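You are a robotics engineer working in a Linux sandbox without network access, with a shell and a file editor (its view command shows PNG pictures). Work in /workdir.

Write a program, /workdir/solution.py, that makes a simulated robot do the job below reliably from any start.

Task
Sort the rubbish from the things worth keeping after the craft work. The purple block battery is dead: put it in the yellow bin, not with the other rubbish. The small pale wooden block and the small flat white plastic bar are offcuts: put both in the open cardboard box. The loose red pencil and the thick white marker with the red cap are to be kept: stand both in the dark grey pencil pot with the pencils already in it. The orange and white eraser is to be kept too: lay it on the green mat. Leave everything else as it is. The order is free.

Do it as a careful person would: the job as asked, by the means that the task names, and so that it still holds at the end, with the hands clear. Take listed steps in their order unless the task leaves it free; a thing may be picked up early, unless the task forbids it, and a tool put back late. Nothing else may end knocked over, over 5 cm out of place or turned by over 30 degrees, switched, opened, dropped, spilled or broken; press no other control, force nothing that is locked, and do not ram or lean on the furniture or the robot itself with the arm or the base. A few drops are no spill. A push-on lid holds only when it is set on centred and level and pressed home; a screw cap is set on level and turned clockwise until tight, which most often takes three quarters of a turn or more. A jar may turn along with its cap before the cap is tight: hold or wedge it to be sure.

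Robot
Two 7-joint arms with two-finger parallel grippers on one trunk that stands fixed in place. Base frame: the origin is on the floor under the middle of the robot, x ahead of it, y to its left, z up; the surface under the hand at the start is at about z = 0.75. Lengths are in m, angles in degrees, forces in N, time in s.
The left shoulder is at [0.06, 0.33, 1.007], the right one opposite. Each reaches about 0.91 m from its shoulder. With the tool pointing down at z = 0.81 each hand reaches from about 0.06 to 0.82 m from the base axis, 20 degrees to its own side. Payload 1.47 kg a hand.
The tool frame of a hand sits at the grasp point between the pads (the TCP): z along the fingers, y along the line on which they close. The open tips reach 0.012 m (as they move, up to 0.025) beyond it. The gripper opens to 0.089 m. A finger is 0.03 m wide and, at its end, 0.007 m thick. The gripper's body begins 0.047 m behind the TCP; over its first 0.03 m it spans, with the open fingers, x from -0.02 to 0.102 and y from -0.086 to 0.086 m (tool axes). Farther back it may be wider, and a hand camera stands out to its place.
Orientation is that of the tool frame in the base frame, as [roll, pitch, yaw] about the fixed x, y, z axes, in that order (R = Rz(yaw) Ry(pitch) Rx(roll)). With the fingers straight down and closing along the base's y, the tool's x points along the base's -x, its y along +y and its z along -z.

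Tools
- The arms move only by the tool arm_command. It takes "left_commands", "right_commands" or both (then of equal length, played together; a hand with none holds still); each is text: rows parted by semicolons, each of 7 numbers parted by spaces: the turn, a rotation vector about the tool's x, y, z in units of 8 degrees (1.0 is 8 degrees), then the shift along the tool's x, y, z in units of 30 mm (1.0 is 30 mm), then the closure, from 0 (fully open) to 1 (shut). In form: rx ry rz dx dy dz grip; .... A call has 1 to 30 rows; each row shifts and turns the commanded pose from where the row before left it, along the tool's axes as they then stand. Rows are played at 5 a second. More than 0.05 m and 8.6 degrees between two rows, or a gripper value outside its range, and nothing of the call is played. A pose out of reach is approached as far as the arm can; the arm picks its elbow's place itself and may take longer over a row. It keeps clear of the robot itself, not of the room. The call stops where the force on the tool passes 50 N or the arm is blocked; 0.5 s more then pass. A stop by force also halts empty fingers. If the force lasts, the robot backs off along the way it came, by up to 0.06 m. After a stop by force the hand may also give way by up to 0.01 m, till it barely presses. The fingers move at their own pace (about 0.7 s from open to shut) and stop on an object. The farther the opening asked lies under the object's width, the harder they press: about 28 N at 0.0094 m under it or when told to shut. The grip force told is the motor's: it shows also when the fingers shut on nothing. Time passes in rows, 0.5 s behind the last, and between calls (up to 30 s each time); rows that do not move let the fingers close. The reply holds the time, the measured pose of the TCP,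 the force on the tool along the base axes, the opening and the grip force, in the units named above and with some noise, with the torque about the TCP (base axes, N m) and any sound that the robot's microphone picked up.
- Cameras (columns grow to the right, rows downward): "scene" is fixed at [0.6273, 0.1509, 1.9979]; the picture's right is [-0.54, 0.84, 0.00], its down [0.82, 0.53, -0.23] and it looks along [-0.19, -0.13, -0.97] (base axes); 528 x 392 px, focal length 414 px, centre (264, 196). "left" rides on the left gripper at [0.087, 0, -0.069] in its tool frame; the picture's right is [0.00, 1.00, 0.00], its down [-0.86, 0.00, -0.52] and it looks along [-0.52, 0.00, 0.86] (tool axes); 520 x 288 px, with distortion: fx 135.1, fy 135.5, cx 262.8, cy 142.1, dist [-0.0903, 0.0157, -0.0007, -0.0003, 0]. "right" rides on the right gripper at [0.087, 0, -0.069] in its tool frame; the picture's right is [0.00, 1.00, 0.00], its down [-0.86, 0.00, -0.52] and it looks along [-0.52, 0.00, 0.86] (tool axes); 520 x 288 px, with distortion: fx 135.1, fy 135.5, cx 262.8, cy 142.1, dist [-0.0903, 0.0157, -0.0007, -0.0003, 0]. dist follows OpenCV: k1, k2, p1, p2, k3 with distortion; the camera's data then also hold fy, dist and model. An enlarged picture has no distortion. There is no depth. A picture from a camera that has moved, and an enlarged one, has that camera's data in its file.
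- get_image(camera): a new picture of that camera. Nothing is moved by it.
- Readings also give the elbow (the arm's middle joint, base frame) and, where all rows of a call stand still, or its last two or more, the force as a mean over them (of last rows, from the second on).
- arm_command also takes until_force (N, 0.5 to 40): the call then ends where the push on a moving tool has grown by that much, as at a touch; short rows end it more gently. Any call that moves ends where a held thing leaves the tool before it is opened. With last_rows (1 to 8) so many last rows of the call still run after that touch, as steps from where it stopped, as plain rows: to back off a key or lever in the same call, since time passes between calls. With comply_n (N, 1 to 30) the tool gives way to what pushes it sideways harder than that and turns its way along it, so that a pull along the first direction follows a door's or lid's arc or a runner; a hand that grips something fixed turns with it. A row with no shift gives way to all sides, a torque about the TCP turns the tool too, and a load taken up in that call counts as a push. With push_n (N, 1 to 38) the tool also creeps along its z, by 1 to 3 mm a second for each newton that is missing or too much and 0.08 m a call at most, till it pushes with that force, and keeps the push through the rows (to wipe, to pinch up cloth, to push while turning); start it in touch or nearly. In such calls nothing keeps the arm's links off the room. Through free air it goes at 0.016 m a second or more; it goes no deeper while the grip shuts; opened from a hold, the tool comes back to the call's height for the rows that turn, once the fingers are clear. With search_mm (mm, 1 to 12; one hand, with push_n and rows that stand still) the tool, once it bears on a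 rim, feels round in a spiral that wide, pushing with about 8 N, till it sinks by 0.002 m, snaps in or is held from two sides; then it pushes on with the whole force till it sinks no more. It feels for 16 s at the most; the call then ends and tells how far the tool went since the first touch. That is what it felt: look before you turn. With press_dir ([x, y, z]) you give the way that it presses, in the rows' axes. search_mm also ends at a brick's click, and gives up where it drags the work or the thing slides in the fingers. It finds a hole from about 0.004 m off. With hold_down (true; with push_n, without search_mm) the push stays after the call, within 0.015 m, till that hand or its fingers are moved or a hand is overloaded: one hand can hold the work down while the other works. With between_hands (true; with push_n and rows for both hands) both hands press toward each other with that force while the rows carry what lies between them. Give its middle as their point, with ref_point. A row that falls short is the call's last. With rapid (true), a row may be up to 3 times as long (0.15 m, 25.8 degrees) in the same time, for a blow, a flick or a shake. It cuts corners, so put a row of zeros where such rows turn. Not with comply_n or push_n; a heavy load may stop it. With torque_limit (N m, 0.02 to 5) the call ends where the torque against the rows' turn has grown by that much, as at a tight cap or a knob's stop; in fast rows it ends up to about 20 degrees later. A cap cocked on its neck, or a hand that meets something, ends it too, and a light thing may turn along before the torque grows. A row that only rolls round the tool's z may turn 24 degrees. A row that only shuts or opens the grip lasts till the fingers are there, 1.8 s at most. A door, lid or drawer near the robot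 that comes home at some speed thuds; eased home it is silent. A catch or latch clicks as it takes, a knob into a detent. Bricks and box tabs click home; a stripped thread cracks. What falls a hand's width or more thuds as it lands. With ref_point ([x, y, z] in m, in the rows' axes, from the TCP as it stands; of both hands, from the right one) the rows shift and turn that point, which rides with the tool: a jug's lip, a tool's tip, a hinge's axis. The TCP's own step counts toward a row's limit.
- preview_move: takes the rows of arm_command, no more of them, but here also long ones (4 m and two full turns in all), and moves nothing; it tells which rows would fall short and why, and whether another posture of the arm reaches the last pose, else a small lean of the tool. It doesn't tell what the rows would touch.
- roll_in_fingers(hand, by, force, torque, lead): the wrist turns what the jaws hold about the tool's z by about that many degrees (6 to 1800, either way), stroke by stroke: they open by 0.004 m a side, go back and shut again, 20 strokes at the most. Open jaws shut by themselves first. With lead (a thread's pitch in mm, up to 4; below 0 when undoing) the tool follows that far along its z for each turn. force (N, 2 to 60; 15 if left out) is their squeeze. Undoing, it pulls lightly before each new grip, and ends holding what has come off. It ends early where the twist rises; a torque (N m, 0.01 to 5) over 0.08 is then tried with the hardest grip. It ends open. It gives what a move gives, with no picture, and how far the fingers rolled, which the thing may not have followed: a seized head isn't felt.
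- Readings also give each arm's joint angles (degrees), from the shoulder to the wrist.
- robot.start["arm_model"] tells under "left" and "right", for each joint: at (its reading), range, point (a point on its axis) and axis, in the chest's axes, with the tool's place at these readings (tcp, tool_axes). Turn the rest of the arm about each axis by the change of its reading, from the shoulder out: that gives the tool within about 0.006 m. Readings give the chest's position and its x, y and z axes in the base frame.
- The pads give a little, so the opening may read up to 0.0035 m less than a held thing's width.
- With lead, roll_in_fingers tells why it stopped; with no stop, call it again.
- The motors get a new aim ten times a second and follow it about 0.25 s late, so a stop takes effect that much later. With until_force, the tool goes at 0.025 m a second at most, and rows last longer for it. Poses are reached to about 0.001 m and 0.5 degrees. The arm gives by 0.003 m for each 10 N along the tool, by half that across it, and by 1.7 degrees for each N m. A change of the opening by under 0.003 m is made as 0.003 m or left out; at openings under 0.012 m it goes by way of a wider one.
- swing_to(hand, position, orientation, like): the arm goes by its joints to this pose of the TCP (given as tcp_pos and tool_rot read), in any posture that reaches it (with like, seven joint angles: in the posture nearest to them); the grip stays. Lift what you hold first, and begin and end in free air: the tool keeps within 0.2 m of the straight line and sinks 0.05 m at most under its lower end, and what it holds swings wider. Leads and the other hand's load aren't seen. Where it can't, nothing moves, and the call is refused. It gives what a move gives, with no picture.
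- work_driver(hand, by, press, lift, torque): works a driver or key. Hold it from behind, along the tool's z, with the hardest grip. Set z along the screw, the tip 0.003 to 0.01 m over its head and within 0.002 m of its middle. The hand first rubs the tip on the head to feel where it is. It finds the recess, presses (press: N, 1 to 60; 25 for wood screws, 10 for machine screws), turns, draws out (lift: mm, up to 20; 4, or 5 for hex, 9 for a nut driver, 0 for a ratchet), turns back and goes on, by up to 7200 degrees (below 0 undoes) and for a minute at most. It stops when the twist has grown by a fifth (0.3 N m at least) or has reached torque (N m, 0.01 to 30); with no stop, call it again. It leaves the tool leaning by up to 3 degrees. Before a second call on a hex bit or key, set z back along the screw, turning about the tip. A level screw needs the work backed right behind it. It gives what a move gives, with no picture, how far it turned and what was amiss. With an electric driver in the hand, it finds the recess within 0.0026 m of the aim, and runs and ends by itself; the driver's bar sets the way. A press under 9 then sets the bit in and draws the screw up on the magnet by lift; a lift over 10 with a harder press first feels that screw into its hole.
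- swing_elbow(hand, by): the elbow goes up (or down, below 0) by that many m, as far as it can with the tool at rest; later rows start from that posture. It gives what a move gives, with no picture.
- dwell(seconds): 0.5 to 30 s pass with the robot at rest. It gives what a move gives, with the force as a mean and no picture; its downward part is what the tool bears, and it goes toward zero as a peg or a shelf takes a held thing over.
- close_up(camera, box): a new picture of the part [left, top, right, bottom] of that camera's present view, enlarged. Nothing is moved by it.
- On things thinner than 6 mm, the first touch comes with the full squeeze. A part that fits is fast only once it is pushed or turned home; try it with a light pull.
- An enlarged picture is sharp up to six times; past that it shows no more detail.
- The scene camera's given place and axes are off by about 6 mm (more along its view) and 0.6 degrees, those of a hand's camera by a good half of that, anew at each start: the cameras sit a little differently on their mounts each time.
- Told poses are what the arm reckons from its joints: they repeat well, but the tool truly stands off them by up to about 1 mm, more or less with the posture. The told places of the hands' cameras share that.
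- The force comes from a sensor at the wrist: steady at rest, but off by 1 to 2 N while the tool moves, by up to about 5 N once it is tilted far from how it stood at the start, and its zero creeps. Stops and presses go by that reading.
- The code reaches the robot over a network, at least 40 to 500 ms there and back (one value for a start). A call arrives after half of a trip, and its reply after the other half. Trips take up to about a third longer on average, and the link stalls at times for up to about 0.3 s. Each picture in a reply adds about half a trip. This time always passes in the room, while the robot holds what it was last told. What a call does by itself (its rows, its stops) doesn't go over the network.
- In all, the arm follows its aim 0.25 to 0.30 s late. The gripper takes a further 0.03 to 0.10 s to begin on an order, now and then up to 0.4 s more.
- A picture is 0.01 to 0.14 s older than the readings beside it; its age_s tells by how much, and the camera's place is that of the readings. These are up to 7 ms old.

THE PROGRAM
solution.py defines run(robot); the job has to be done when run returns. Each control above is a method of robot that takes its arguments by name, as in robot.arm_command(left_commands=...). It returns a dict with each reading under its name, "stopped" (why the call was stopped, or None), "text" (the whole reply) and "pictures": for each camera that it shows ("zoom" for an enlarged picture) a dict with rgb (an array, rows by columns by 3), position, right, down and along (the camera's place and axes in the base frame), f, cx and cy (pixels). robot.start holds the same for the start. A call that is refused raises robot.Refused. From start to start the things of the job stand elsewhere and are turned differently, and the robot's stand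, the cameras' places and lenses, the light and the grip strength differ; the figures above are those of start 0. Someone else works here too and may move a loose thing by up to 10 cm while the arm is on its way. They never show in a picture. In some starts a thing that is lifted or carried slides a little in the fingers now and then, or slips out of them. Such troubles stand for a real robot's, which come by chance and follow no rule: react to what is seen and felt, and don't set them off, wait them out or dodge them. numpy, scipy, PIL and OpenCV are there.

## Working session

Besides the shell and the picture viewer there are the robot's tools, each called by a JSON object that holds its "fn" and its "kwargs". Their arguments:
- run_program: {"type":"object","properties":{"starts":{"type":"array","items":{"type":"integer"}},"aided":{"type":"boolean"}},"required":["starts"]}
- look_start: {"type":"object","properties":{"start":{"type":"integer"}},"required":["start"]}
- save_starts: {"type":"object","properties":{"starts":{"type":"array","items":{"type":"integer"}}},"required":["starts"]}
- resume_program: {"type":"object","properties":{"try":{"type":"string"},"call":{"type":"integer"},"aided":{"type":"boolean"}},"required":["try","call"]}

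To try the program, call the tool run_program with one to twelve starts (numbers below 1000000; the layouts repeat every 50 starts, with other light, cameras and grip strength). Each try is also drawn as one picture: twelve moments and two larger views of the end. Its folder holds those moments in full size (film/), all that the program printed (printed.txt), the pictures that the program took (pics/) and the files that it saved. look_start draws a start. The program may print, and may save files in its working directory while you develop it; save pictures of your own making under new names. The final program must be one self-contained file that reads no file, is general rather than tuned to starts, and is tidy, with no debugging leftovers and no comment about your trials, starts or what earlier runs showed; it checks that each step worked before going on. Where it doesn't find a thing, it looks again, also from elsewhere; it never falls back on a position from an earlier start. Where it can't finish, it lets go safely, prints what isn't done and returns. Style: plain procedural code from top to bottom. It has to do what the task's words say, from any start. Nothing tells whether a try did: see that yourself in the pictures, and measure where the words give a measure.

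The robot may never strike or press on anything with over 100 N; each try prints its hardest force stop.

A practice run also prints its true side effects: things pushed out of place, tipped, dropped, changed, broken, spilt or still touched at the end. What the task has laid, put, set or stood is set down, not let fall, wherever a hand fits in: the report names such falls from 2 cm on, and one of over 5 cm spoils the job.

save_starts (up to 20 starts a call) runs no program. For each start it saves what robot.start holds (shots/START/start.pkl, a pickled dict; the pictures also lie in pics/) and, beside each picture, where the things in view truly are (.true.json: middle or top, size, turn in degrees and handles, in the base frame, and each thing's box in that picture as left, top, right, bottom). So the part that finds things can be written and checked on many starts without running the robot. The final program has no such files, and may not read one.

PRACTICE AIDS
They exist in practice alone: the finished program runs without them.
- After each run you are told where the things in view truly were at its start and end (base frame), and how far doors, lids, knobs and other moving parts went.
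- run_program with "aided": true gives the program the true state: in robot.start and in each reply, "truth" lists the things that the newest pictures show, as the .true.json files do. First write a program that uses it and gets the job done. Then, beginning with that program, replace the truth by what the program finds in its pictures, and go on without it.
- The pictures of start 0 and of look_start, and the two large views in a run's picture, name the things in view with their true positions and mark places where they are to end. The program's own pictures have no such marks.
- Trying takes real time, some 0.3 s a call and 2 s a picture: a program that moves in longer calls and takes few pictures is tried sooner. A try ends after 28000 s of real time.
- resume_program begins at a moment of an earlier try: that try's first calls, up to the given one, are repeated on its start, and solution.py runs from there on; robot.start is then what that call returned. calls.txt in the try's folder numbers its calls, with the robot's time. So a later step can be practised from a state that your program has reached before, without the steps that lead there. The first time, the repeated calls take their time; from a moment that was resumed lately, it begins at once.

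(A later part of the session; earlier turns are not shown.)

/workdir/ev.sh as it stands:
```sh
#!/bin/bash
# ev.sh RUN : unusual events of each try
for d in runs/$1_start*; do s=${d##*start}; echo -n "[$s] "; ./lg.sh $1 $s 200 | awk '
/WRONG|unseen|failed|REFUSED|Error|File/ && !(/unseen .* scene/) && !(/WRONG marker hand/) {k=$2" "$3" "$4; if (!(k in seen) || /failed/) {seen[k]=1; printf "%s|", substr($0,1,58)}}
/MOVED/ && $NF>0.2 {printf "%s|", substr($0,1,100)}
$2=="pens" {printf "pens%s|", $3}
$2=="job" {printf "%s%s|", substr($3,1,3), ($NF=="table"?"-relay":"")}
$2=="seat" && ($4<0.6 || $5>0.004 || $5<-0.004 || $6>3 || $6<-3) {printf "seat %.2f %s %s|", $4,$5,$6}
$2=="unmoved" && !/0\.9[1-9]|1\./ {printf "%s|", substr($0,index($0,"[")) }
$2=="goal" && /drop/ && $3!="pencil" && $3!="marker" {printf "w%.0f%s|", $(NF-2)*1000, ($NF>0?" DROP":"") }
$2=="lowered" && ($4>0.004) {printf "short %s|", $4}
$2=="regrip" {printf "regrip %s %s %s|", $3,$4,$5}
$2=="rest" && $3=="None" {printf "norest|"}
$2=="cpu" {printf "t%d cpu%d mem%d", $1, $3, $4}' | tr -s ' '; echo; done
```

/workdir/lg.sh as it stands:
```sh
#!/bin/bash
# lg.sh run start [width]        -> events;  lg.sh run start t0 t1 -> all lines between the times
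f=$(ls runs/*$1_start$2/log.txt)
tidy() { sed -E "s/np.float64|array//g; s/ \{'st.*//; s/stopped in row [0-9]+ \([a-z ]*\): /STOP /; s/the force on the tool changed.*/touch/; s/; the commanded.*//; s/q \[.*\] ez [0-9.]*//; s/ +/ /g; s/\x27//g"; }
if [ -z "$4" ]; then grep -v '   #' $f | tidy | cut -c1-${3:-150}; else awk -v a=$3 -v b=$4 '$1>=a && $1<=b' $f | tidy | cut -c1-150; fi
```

{"fn": "run_program", "kwargs": {"starts": [100,126,55,32,21,15], "aided": true}}

```text
start 100: the program ran to its end; ended at 632 s after 340 calls; force stops 0; side effects: none; picture: runs/035_start100/film.png
truly, at the start (base frame, m): block battery middle [0.459, 0.0, 0.774], turned 153.0 degrees; used battery bin middle [0.366, -0.356, 0.812], turned -122.0 degrees; beech block middle [0.3, -0.09, 0.754], turned 48.0 degrees; open cardboard box middle [0.412, 0.487, 0.82], turned -88.0 degrees; acrylic bar middle [0.65, 0.25, 0.755], turned -90.0 degrees; eraser middle [0.392, -0.019, 0.756], turned -90.0 degrees; craft mat middle [0.816, 0.05, 0.751], turned -90.0 degrees; blunt pencil middle [0.38, 0.158, 0.753], turned 147.0 degrees; pencil pot middle [0.53, 0.1, 0.797], turned -90.0 degrees; marker pen middle [0.517, -0.114, 0.759], turned 123.0 degrees; pencil middle [0.526, 0.082, 0.828], turned -76.0 degrees; pencil middle [0.545, 0.088, 0.83], turned -13.0 degrees; pencil middle [0.517, 0.097, 0.82], turned -132.0 degrees; pencil middle [0.518, 0.117, 0.831], turned 153.0 degrees; pencil middle [0.55, 0.102, 0.83], turned 38.0 degrees; pencil middle [0.535, 0.115, 0.825], turned 107.0 degrees
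truly, at the end (base frame, m): block battery middle [0.355, -0.371, 0.778], turned 148.0 degrees; used battery bin middle [0.366, -0.356, 0.812], turned -122.0 degrees; beech block middle [0.447, 0.477, 0.76], turned -29.0 degrees; open cardboard box middle [0.413, 0.487, 0.82], turned -88.0 degrees; acrylic bar middle [0.367, 0.466, 0.758], turned 31.0 degrees; eraser middle [0.661, 0.28, 0.759], turned -90.0 degrees; craft mat middle [0.816, 0.05, 0.751], turned -90.0 degrees; blunt pencil middle [0.511, 0.117, 0.823], turned -21.0 degrees; pencil pot middle [0.532, 0.105, 0.797], turned -96.0 degrees; marker pen middle [0.551, 0.119, 0.822], turned 122.0 degrees
truly, parts that move: shavings drawer slides from 0 (shut) to 48 (open) mm: -0 at the start, -0 to -0 on the way, -0 at the end; glue gun trigger slides from 0 (shut) to 10 (open) mm: -0 at the start, -0 to -0 on the way, -0 at the end

start 126: the program ran to its end; ended at 556 s after 283 calls; force stops 0; side effects: none; picture: runs/035_start126/film.png
truly, at the start (base frame, m): block battery middle [0.435, 0.025, 0.774], turned -100.0 degrees; used battery bin middle [0.304, -0.522, 0.812], turned 103.0 degrees; beech block middle [0.443, -0.072, 0.754], turned 92.0 degrees; open cardboard box middle [0.371, 0.508, 0.82], turned 179.0 degrees; acrylic bar middle [0.6, 0.25, 0.755], turned -90.0 degrees; eraser middle [0.312, -0.119, 0.756], turned 163.0 degrees; craft mat middle [0.766, 0.05, 0.751], turned -90.0 degrees; blunt pencil middle [0.259, 0.142, 0.753], turned -111.0 degrees; pencil pot middle [0.48, 0.1, 0.797], turned -90.0 degrees; marker pen middle [0.475, -0.161, 0.759], turned -24.0 degrees; pencil middle [0.468, 0.117, 0.831], turned 153.0 degrees; pencil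 middle [0.485, 0.115, 0.825], turned 107.0 degrees; pencil middle [0.476, 0.082, 0.828], turned -76.0 degrees; pencil middle [0.467, 0.097, 0.82], turned -132.0 degrees; pencil middle [0.5, 0.102, 0.83], turned 38.0 degrees; pencil middle [0.495, 0.088, 0.83], turned -13.0 degrees
truly, at the end (base frame, m): block battery middle [0.313, -0.549, 0.778], turned 103.0 degrees; used battery bin middle [0.304, -0.522, 0.812], turned 103.0 degrees; beech block middle [0.371, 0.544, 0.76], turned 90.0 degrees; open cardboard box middle [0.371, 0.508, 0.82], turned 179.0 degrees; acrylic bar middle [0.37, 0.455, 0.758], turned 89.0 degrees; eraser middle [0.599, 0.29, 0.759], turned -180.0 degrees; craft mat middle [0.766, 0.05, 0.751], turned -90.0 degrees; blunt pencil middle [0.458, 0.109, 0.823], turned -22.0 degrees; pencil pot middle [0.481, 0.101, 0.797], turned -91.0 degrees; marker pen middle [0.498, 0.115, 0.821], turned 87.0 degrees
truly, parts that move: shavings drawer slides from 0 (shut) to 48 (open) mm: -0 at the start, -0 to -0 on the way, -0 at the end; glue gun trigger slides from 0 (shut) to 10 (open) mm: -0 at the start, -0 to -0 on the way, -0 at the end; tester button slides from 0 (shut) to 2 (open) mm: -0 at the start, -0 to -0 on the way, -0 at the end

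start 55: the program ran to its end; ended at 561 s after 314 calls; force stops 0; side effects: none; picture: runs/035_start55/film.png
truly, at the start (base frame, m): block battery middle [0.31, -0.045, 0.774], turned -114.0 degrees; used battery bin middle [0.364, -0.331, 0.812], turned 55.0 degrees; beech block middle [0.379, -0.052, 0.754], turned 177.0 degrees; open cardboard box middle [0.372, 0.376, 0.82], turned -79.0 degrees; acrylic bar middle [0.65, 0.25, 0.755], turned -90.0 degrees; eraser middle [0.371, -0.132, 0.756], turned 86.0 degrees; craft mat middle [0.816, 0.05, 0.751], turned -90.0 degrees; blunt pencil middle [0.315, 0.159, 0.753], turned -9.0 degrees; pencil pot middle [0.53, 0.1, 0.797], turned -90.0 degrees; marker pen middle [0.512, -0.059, 0.759], turned 84.0 degrees; pencil middle [0.518, 0.117, 0.831], turned 153.0 degrees; pencil middle [0.526, 0.082, 0.828], turned -76.0 degrees; pencil middle [0.517, 0.097, 0.82], turned -132.0 degrees; pencil middle [0.535, 0.115, 0.825], turned 107.0 degrees; pencil middle [0.545, 0.088, 0.83], turned -13.0 degrees; pencil middle [0.55, 0.102, 0.83], turned 38.0 degrees
truly, at the end (base frame, m): block battery middle [0.375, -0.314, 0.778], turned -127.0 degrees; used battery bin middle [0.364, -0.331, 0.813], turned 55.0 degrees; beech block middle [0.418, 0.388, 0.76], turned 26.0 degrees; open cardboard box middle [0.373, 0.376, 0.82], turned -79.0 degrees; acrylic bar middle [0.332, 0.371, 0.758], turned 12.0 degrees; eraser middle [0.66, 0.28, 0.759], turned 45.0 degrees; craft mat middle [0.816, 0.05, 0.751], turned -90.0 degrees; blunt pencil middle [0.532, 0.103, 0.823], turned -129.0 degrees; pencil pot middle [0.532, 0.103, 0.797], turned -94.0 degrees; marker pen middle [0.552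, 0.115, 0.821], turned 89.0 degrees
truly, parts that move: shavings drawer slides from 0 (shut) to 48 (open) mm: -0 at the start, -0 to -0 on the way, -0 at the end; glue gun trigger slides from 0 (shut) to 10 (open) mm: -0 at the start, -0 to -0 on the way, -0 at the end

start 32: the program ran to its end; ended at 552 s after 314 calls; force stops 0; side effects: none; picture: runs/035_start32/film.png
truly, at the start (base frame, m): block battery middle [0.338, -0.129, 0.774], turned -118.0 degrees; used battery bin middle [0.325, -0.524, 0.812], turned 66.0 degrees; beech block middle [0.261, -0.06, 0.754], turned 54.0 degrees; open cardboard box middle [0.315, 0.41, 0.82], turned 80.0 degrees; acrylic bar middle [0.6, 0.2, 0.755], turned -90.0 degrees; eraser middle [0.379, -0.238, 0.756], turned 108.0 degrees; craft mat middle [0.766, 0.0, 0.751], turned -90.0 degrees; blunt pencil middle [0.271, 0.071, 0.753], turned -18.0 degrees; pencil pot middle [0.48, 0.05, 0.797], turned -90.0 degrees; marker pen middle [0.516, -0.203, 0.759], turned 78.0 degrees; pencil middle [0.468, 0.067, 0.831], turned 153.0 degrees; pencil middle [0.476, 0.032, 0.828], turned -76.0 degrees; pencil middle [0.485, 0.065, 0.825], turned 107.0 degrees; pencil middle [0.495, 0.038, 0.83], turned -13.0 degrees; pencil middle [0.467, 0.047, 0.82], turned -132.0 degrees; pencil middle [0.5, 0.052, 0.83], turned 38.0 degrees
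truly, at the end (base frame, m): block battery middle [0.335, -0.507, 0.778], turned -115.0 degrees; used battery bin middle [0.325, -0.524, 0.812], turned 66.0 degrees; beech block middle [0.35, 0.404, 0.76], turned -25.0 degrees; open cardboard box middle [0.315, 0.41, 0.82], turned 80.0 degrees; acrylic bar middle [0.268, 0.438, 0.758], turned -40.0 degrees; eraser middle [0.61, -0.059, 0.759], turned 135.0 degrees; craft mat middle [0.766, 0.0, 0.751], turned -90.0 degrees; blunt pencil middle [0.455, 0.061, 0.823], turned -51.0 degrees; pencil pot middle [0.48, 0.05, 0.797], turned -90.0 degrees; marker pen middle [0.498, 0.066, 0.824], turned 109.0 degrees
truly, parts that move: shavings drawer slides from 0 (shut) to 48 (open) mm: -0 at the start, -0 to -0 on the way, -0 at the end; glue gun trigger slides from 0 (shut) to 10 (open) mm: -0 at the start, -0 to -0 on the way, -0 at the end

start 21: the program ran to its end; ended at 681 s after 316 calls; force stops 0; side effects: none; picture: runs/035_start21/film.png
truly, at the start (base frame, m): block battery middle [0.259, 0.118, 0.774], turned -82.0 degrees; used battery bin middle [0.318, -0.306, 0.812], turned 83.0 degrees; beech block middle [0.327, 0.014, 0.754], turned 123.0 degrees; open cardboard box middle [0.318, 0.482, 0.82], turned -158.0 degrees; acrylic bar middle [0.6, 0.3, 0.755], turned -90.0 degrees; eraser middle [0.267, -0.134, 0.756], turned -94.0 degrees; craft mat middle [0.766, 0.1, 0.751], turned -90.0 degrees; blunt pencil middle [0.305, 0.249, 0.753], turned 54.0 degrees; pencil pot middle [0.48, 0.15, 0.797], turned -90.0 degrees; marker pen middle [0.445, -0.074, 0.759], turned -158.0 degrees; pencil middle [0.468, 0.167, 0.831], turned 153.0 degrees; pencil middle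 [0.476, 0.132, 0.828], turned -76.0 degrees; pencil middle [0.467, 0.147, 0.82], turned -132.0 degrees; pencil middle [0.485, 0.165, 0.825], turned 107.0 degrees; pencil middle [0.495, 0.138, 0.83], turned -13.0 degrees; pencil middle [0.5, 0.152, 0.83], turned 38.0 degrees
truly, at the end (base frame, m): block battery middle [0.324, -0.286, 0.778], turned -97.0 degrees; used battery bin middle [0.318, -0.306, 0.812], turned 83.0 degrees; beech block middle [0.307, 0.515, 0.76], turned 112.0 degrees; open cardboard box middle [0.317, 0.482, 0.82], turned -158.0 degrees; acrylic bar middle [0.341, 0.432, 0.758], turned 112.0 degrees; eraser middle [0.61, 0.33, 0.759], turned -135.0 degrees; craft mat middle [0.766, 0.1, 0.751], turned -90.0 degrees; blunt pencil middle [0.483, 0.167, 0.823], turned -89.0 degrees; pencil pot middle [0.484, 0.143, 0.797], turned -103.0 degrees; marker pen middle [0.484, 0.121, 0.822], turned -33.0 degrees
truly, parts that move: shavings drawer slides from 0 (shut) to 48 (open) mm: -0 at the start, -0 to -0 on the way, -0 at the end; glue gun trigger slides from 0 (shut) to 10 (open) mm: -0 at the start, -0 to -0 on the way, -0 at the end

start 15: the program ran to its end; ended at 554 s after 306 calls; force stops 0; side effects: none; picture: runs/035_start15/film.png
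truly, at the start (base frame, m): block battery middle [0.426, -0.002, 0.774], turned 40.0 degrees; used battery bin middle [0.307, -0.272, 0.812], turned -9.0 degrees; beech block middle [0.233, -0.023, 0.754], turned 3.0 degrees; open cardboard box middle [0.316, 0.441, 0.82], turned 77.0 degrees; acrylic bar middle [0.6, 0.3, 0.755], turned -90.0 degrees; eraser middle [0.46, -0.144, 0.756], turned 177.0 degrees; craft mat middle [0.766, 0.1, 0.751], turned -90.0 degrees; blunt pencil middle [0.325, 0.097, 0.753], turned 1.0 degrees; pencil pot middle [0.48, 0.15, 0.797], turned -90.0 degrees; marker pen middle [0.479, -0.012, 0.759], turned 83.0 degrees; pencil middle [0.468, 0.167, 0.831], turned 153.0 degrees; pencil middle [0.476, 0.132, 0.828], turned -76.0 degrees; pencil middle [0.467, 0.147, 0.82], turned -132.0 degrees; pencil middle [0.485, 0.165, 0.825], turned 107.0 degrees; pencil middle [0.495, 0.138, 0.83], turned -13.0 degrees; pencil middle [0.5, 0.152, 0.83], turned 38.0 degrees
truly, at the end (base frame, m): block battery middle [0.328, -0.276, 0.778], turned -99.0 degrees; used battery bin middle [0.307, -0.272, 0.813], turned -9.0 degrees; beech block middle [0.353, 0.431, 0.76], turned 152.0 degrees; open cardboard box middle [0.316, 0.442, 0.82], turned 77.0 degrees; acrylic bar middle [0.263, 0.441, 0.758], turned 2.0 degrees; eraser middle [0.609, 0.332, 0.759], turned -180.0 degrees; craft mat middle [0.766, 0.1, 0.751], turned -90.0 degrees; blunt pencil middle [0.487, 0.126, 0.823], turned 138.0 degrees; pencil pot middle [0.481, 0.151, 0.797], turned -90.0 degrees; marker pen middle [0.498, 0.165, 0.822], turned 147.0 degrees
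truly, parts that move: shavings drawer slides from 0 (shut) to 48 (open) mm: -0 at the start, -0 to -0 on the way, -0 at the end; glue gun trigger slides from 0 (shut) to 10 (open) mm: -0 at the start, -0 to -0 on the way, -0 at the end; tester button slides from 0 (shut) to 2 (open) mm: -0 at the start, -0 to -0 on the way, -0 at the end
```

```bash
cd /workdir; ./ev.sh 035
```

```text
[100] pens6|bat|w28|short 0.0072|bar|regrip -0.0001 0.0001 0.016|w23|blo|w20|short 0.0069|era|mar| 354.2 deliver failed marker 0.0|pens6|mar-relay|mar|pens7|pen-relay|pen|pens7|t625 cpu215 mem320
[126] pens6|bat|w18|bar|regrip -0.0002 -0.0001 0.0161|w24|blo|w25|short 0.0063|era|mar-relay|mar|pens7|pen|pens7|t545 cpu129 mem310
[15] pens6|bat|w30|bar|regrip 0.0001 0.0003 0.016|w24|blo|w22|era|mar-relay|mar|pens7|pen-relay|pen|pens8|t553 cpu114 mem312
[21] pens6|bat|w30|bar|regrip -0.0006 -0.0005 0.016|w23|blo|w26|short 0.0082|era| 323.6 take failed eraser [ 0.0005 0.0002 -0.0006 -0.2669 |era|mar|short 0.076| 474.6 WRONG pot hand 0.17 [-0.3 -3.2 0. ]|pens7|pen-relay|pen|pens7|t668 cpu146 mem316
[32] pens6|bat|w29|bar|regrip 0.0 -0.0001 0.016|[0. 0.84 0.88 0.88]|w23|blo|[0. 0.85 0.9 0.89]|w22|short 0.0042|era|mar-relay|mar|pens7|pen-relay|pen|pens7| 544.6 WRONG bar scene 1.00 [-3.1 5.3 -0.8]|t544 cpu118 mem315
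[55] pens6|bat|w30|bar|regrip -0.0003 -0.0004 0.016|w24|blo|w19| 264.1 WRONG block hand 0.97 [ 3.1 2.6 -1.1]|era|mar-relay|mar|pens7|pen-relay|pen|pens7|t555 cpu145 mem315
```

```bash
cd /workdir; ls; wc -l p_*.py; cat mk.sh; cat fin.py
```

```text
bak
bat.pkl
cal.pkl
data
det.py
e1.py
e2.py
e3.py
e4.py
ed.py
ev.sh
fin.py
kin.py
lg.sh
lib.py
mk.sh
mlib.py
mont.py
old
p_aid.py
p_det.py
p_dev.py
p_dragtest.py
p_drop.py
p_head.py
p_job.py
p_move.py
p_pic.py
p_see.py
p_tmp.py
p_wall.py
pics
potgeo.py
runs
shots
solution.py
start0
t_all.py
t_b.py
t_bat.py
t_box.py
t_box2.py
t_box3.py
t_box4.py
t_box5.py
t_box6.py
t_box7.py
t_box8.py
t_bw.py
t_c2.py
t_cal.py
t_creep.py
t_d1.py
t_det.py
t_e.py
t_h.py
t_j.py
t_k.py
t_m.py
t_p.py
t_pen.py
t_plan.py
t_plan2.py
t_plan3.py
t_plan4.py
t_pot.py
t_pot2.py
t_q.py
t_q2.py
t_r.py
t_rest.py
t_room.py
t_s.py
t_s2.py
t_v.py
t_w.py
t_x.py
tl.py
vis.py
    55 p_aid.py
   315 p_det.py
    53 p_dev.py
    23 p_dragtest.py
    24 p_drop.py
    80 p_head.py
   636 p_job.py
   251 p_move.py
   170 p_pic.py
   267 p_see.py
    12 p_tmp.py
    22 p_wall.py
  1908 total
cat p_head.py p_pic.py p_det.py p_see.py p_move.py p_job.py p_dev.py $@ > solution.py
"""build the final file: the parts without the logging lines"""
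import ast, re, sys, builtins
text = '\n\n\n'.join(open(f).read().strip('\n') for f in 'p_head.py p_pic.py p_det.py p_see.py p_move.py p_job.py'.split()) + '\n'
text = ''.join(l for l in text.splitlines(True) if not re.match(r'\s*(LOG|SAVE)\(', l))
assert 'LOG' not in text and 'SAVE' not in text and 'truth' not in text
tree = ast.parse(text)
loads = {n.id for n in ast.walk(tree) if isinstance(n, ast.Name) and isinstance(n.ctx, ast.Load)}
for n in tree.body:
    for name in ([n.name] if isinstance(n, ast.FunctionDef) else [t.id for t in ast.walk(n) if isinstance(t, ast.Name) and isinstance(t.ctx, ast.Store)]):
        if name not in loads and name != 'run': print('unused', name)
    if isinstance(n, ast.FunctionDef):
        st = {t.id for t in ast.walk(n) if isinstance(t, ast.Name) and isinstance(t.ctx, ast.Store)} | {a.arg for a in ast.walk(n) if isinstance(a, ast.arg)}
        ld = {t.id for t in ast.walk(n) if isinstance(t, ast.Name) and isinstance(t.ctx, ast.Load)}
        if st - ld - {'_'}: print('unused in', n.name, st - ld - {'_'})
ns = {}; exec(text, ns)
for n in tree.body:
    if isinstance(n, ast.FunctionDef):
        st = {t.id for t in ast.walk(n) if isinstance(t, ast.Name) and isinstance(t.ctx, ast.Store)} | {a.arg for a in ast.walk(n) if isinstance(a, ast.arg)} | {f.name for f in ast.walk(n) if isinstance(f, (ast.FunctionDef, ast.ExceptHandler))}
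        ld = {t.id for t in ast.walk(n) if isinstance(t, ast.Name) and isinstance(t.ctx, ast.Load)}
        if ld - st - set(ns) - set(dir(builtins)): print('undefined in', n.name, ld - st - set(ns) - set(dir(builtins)))
open(sys.argv[1], 'w').write(text)
print(len(text.splitlines()), 'lines, longest', max(map(len, text.splitlines())))
```

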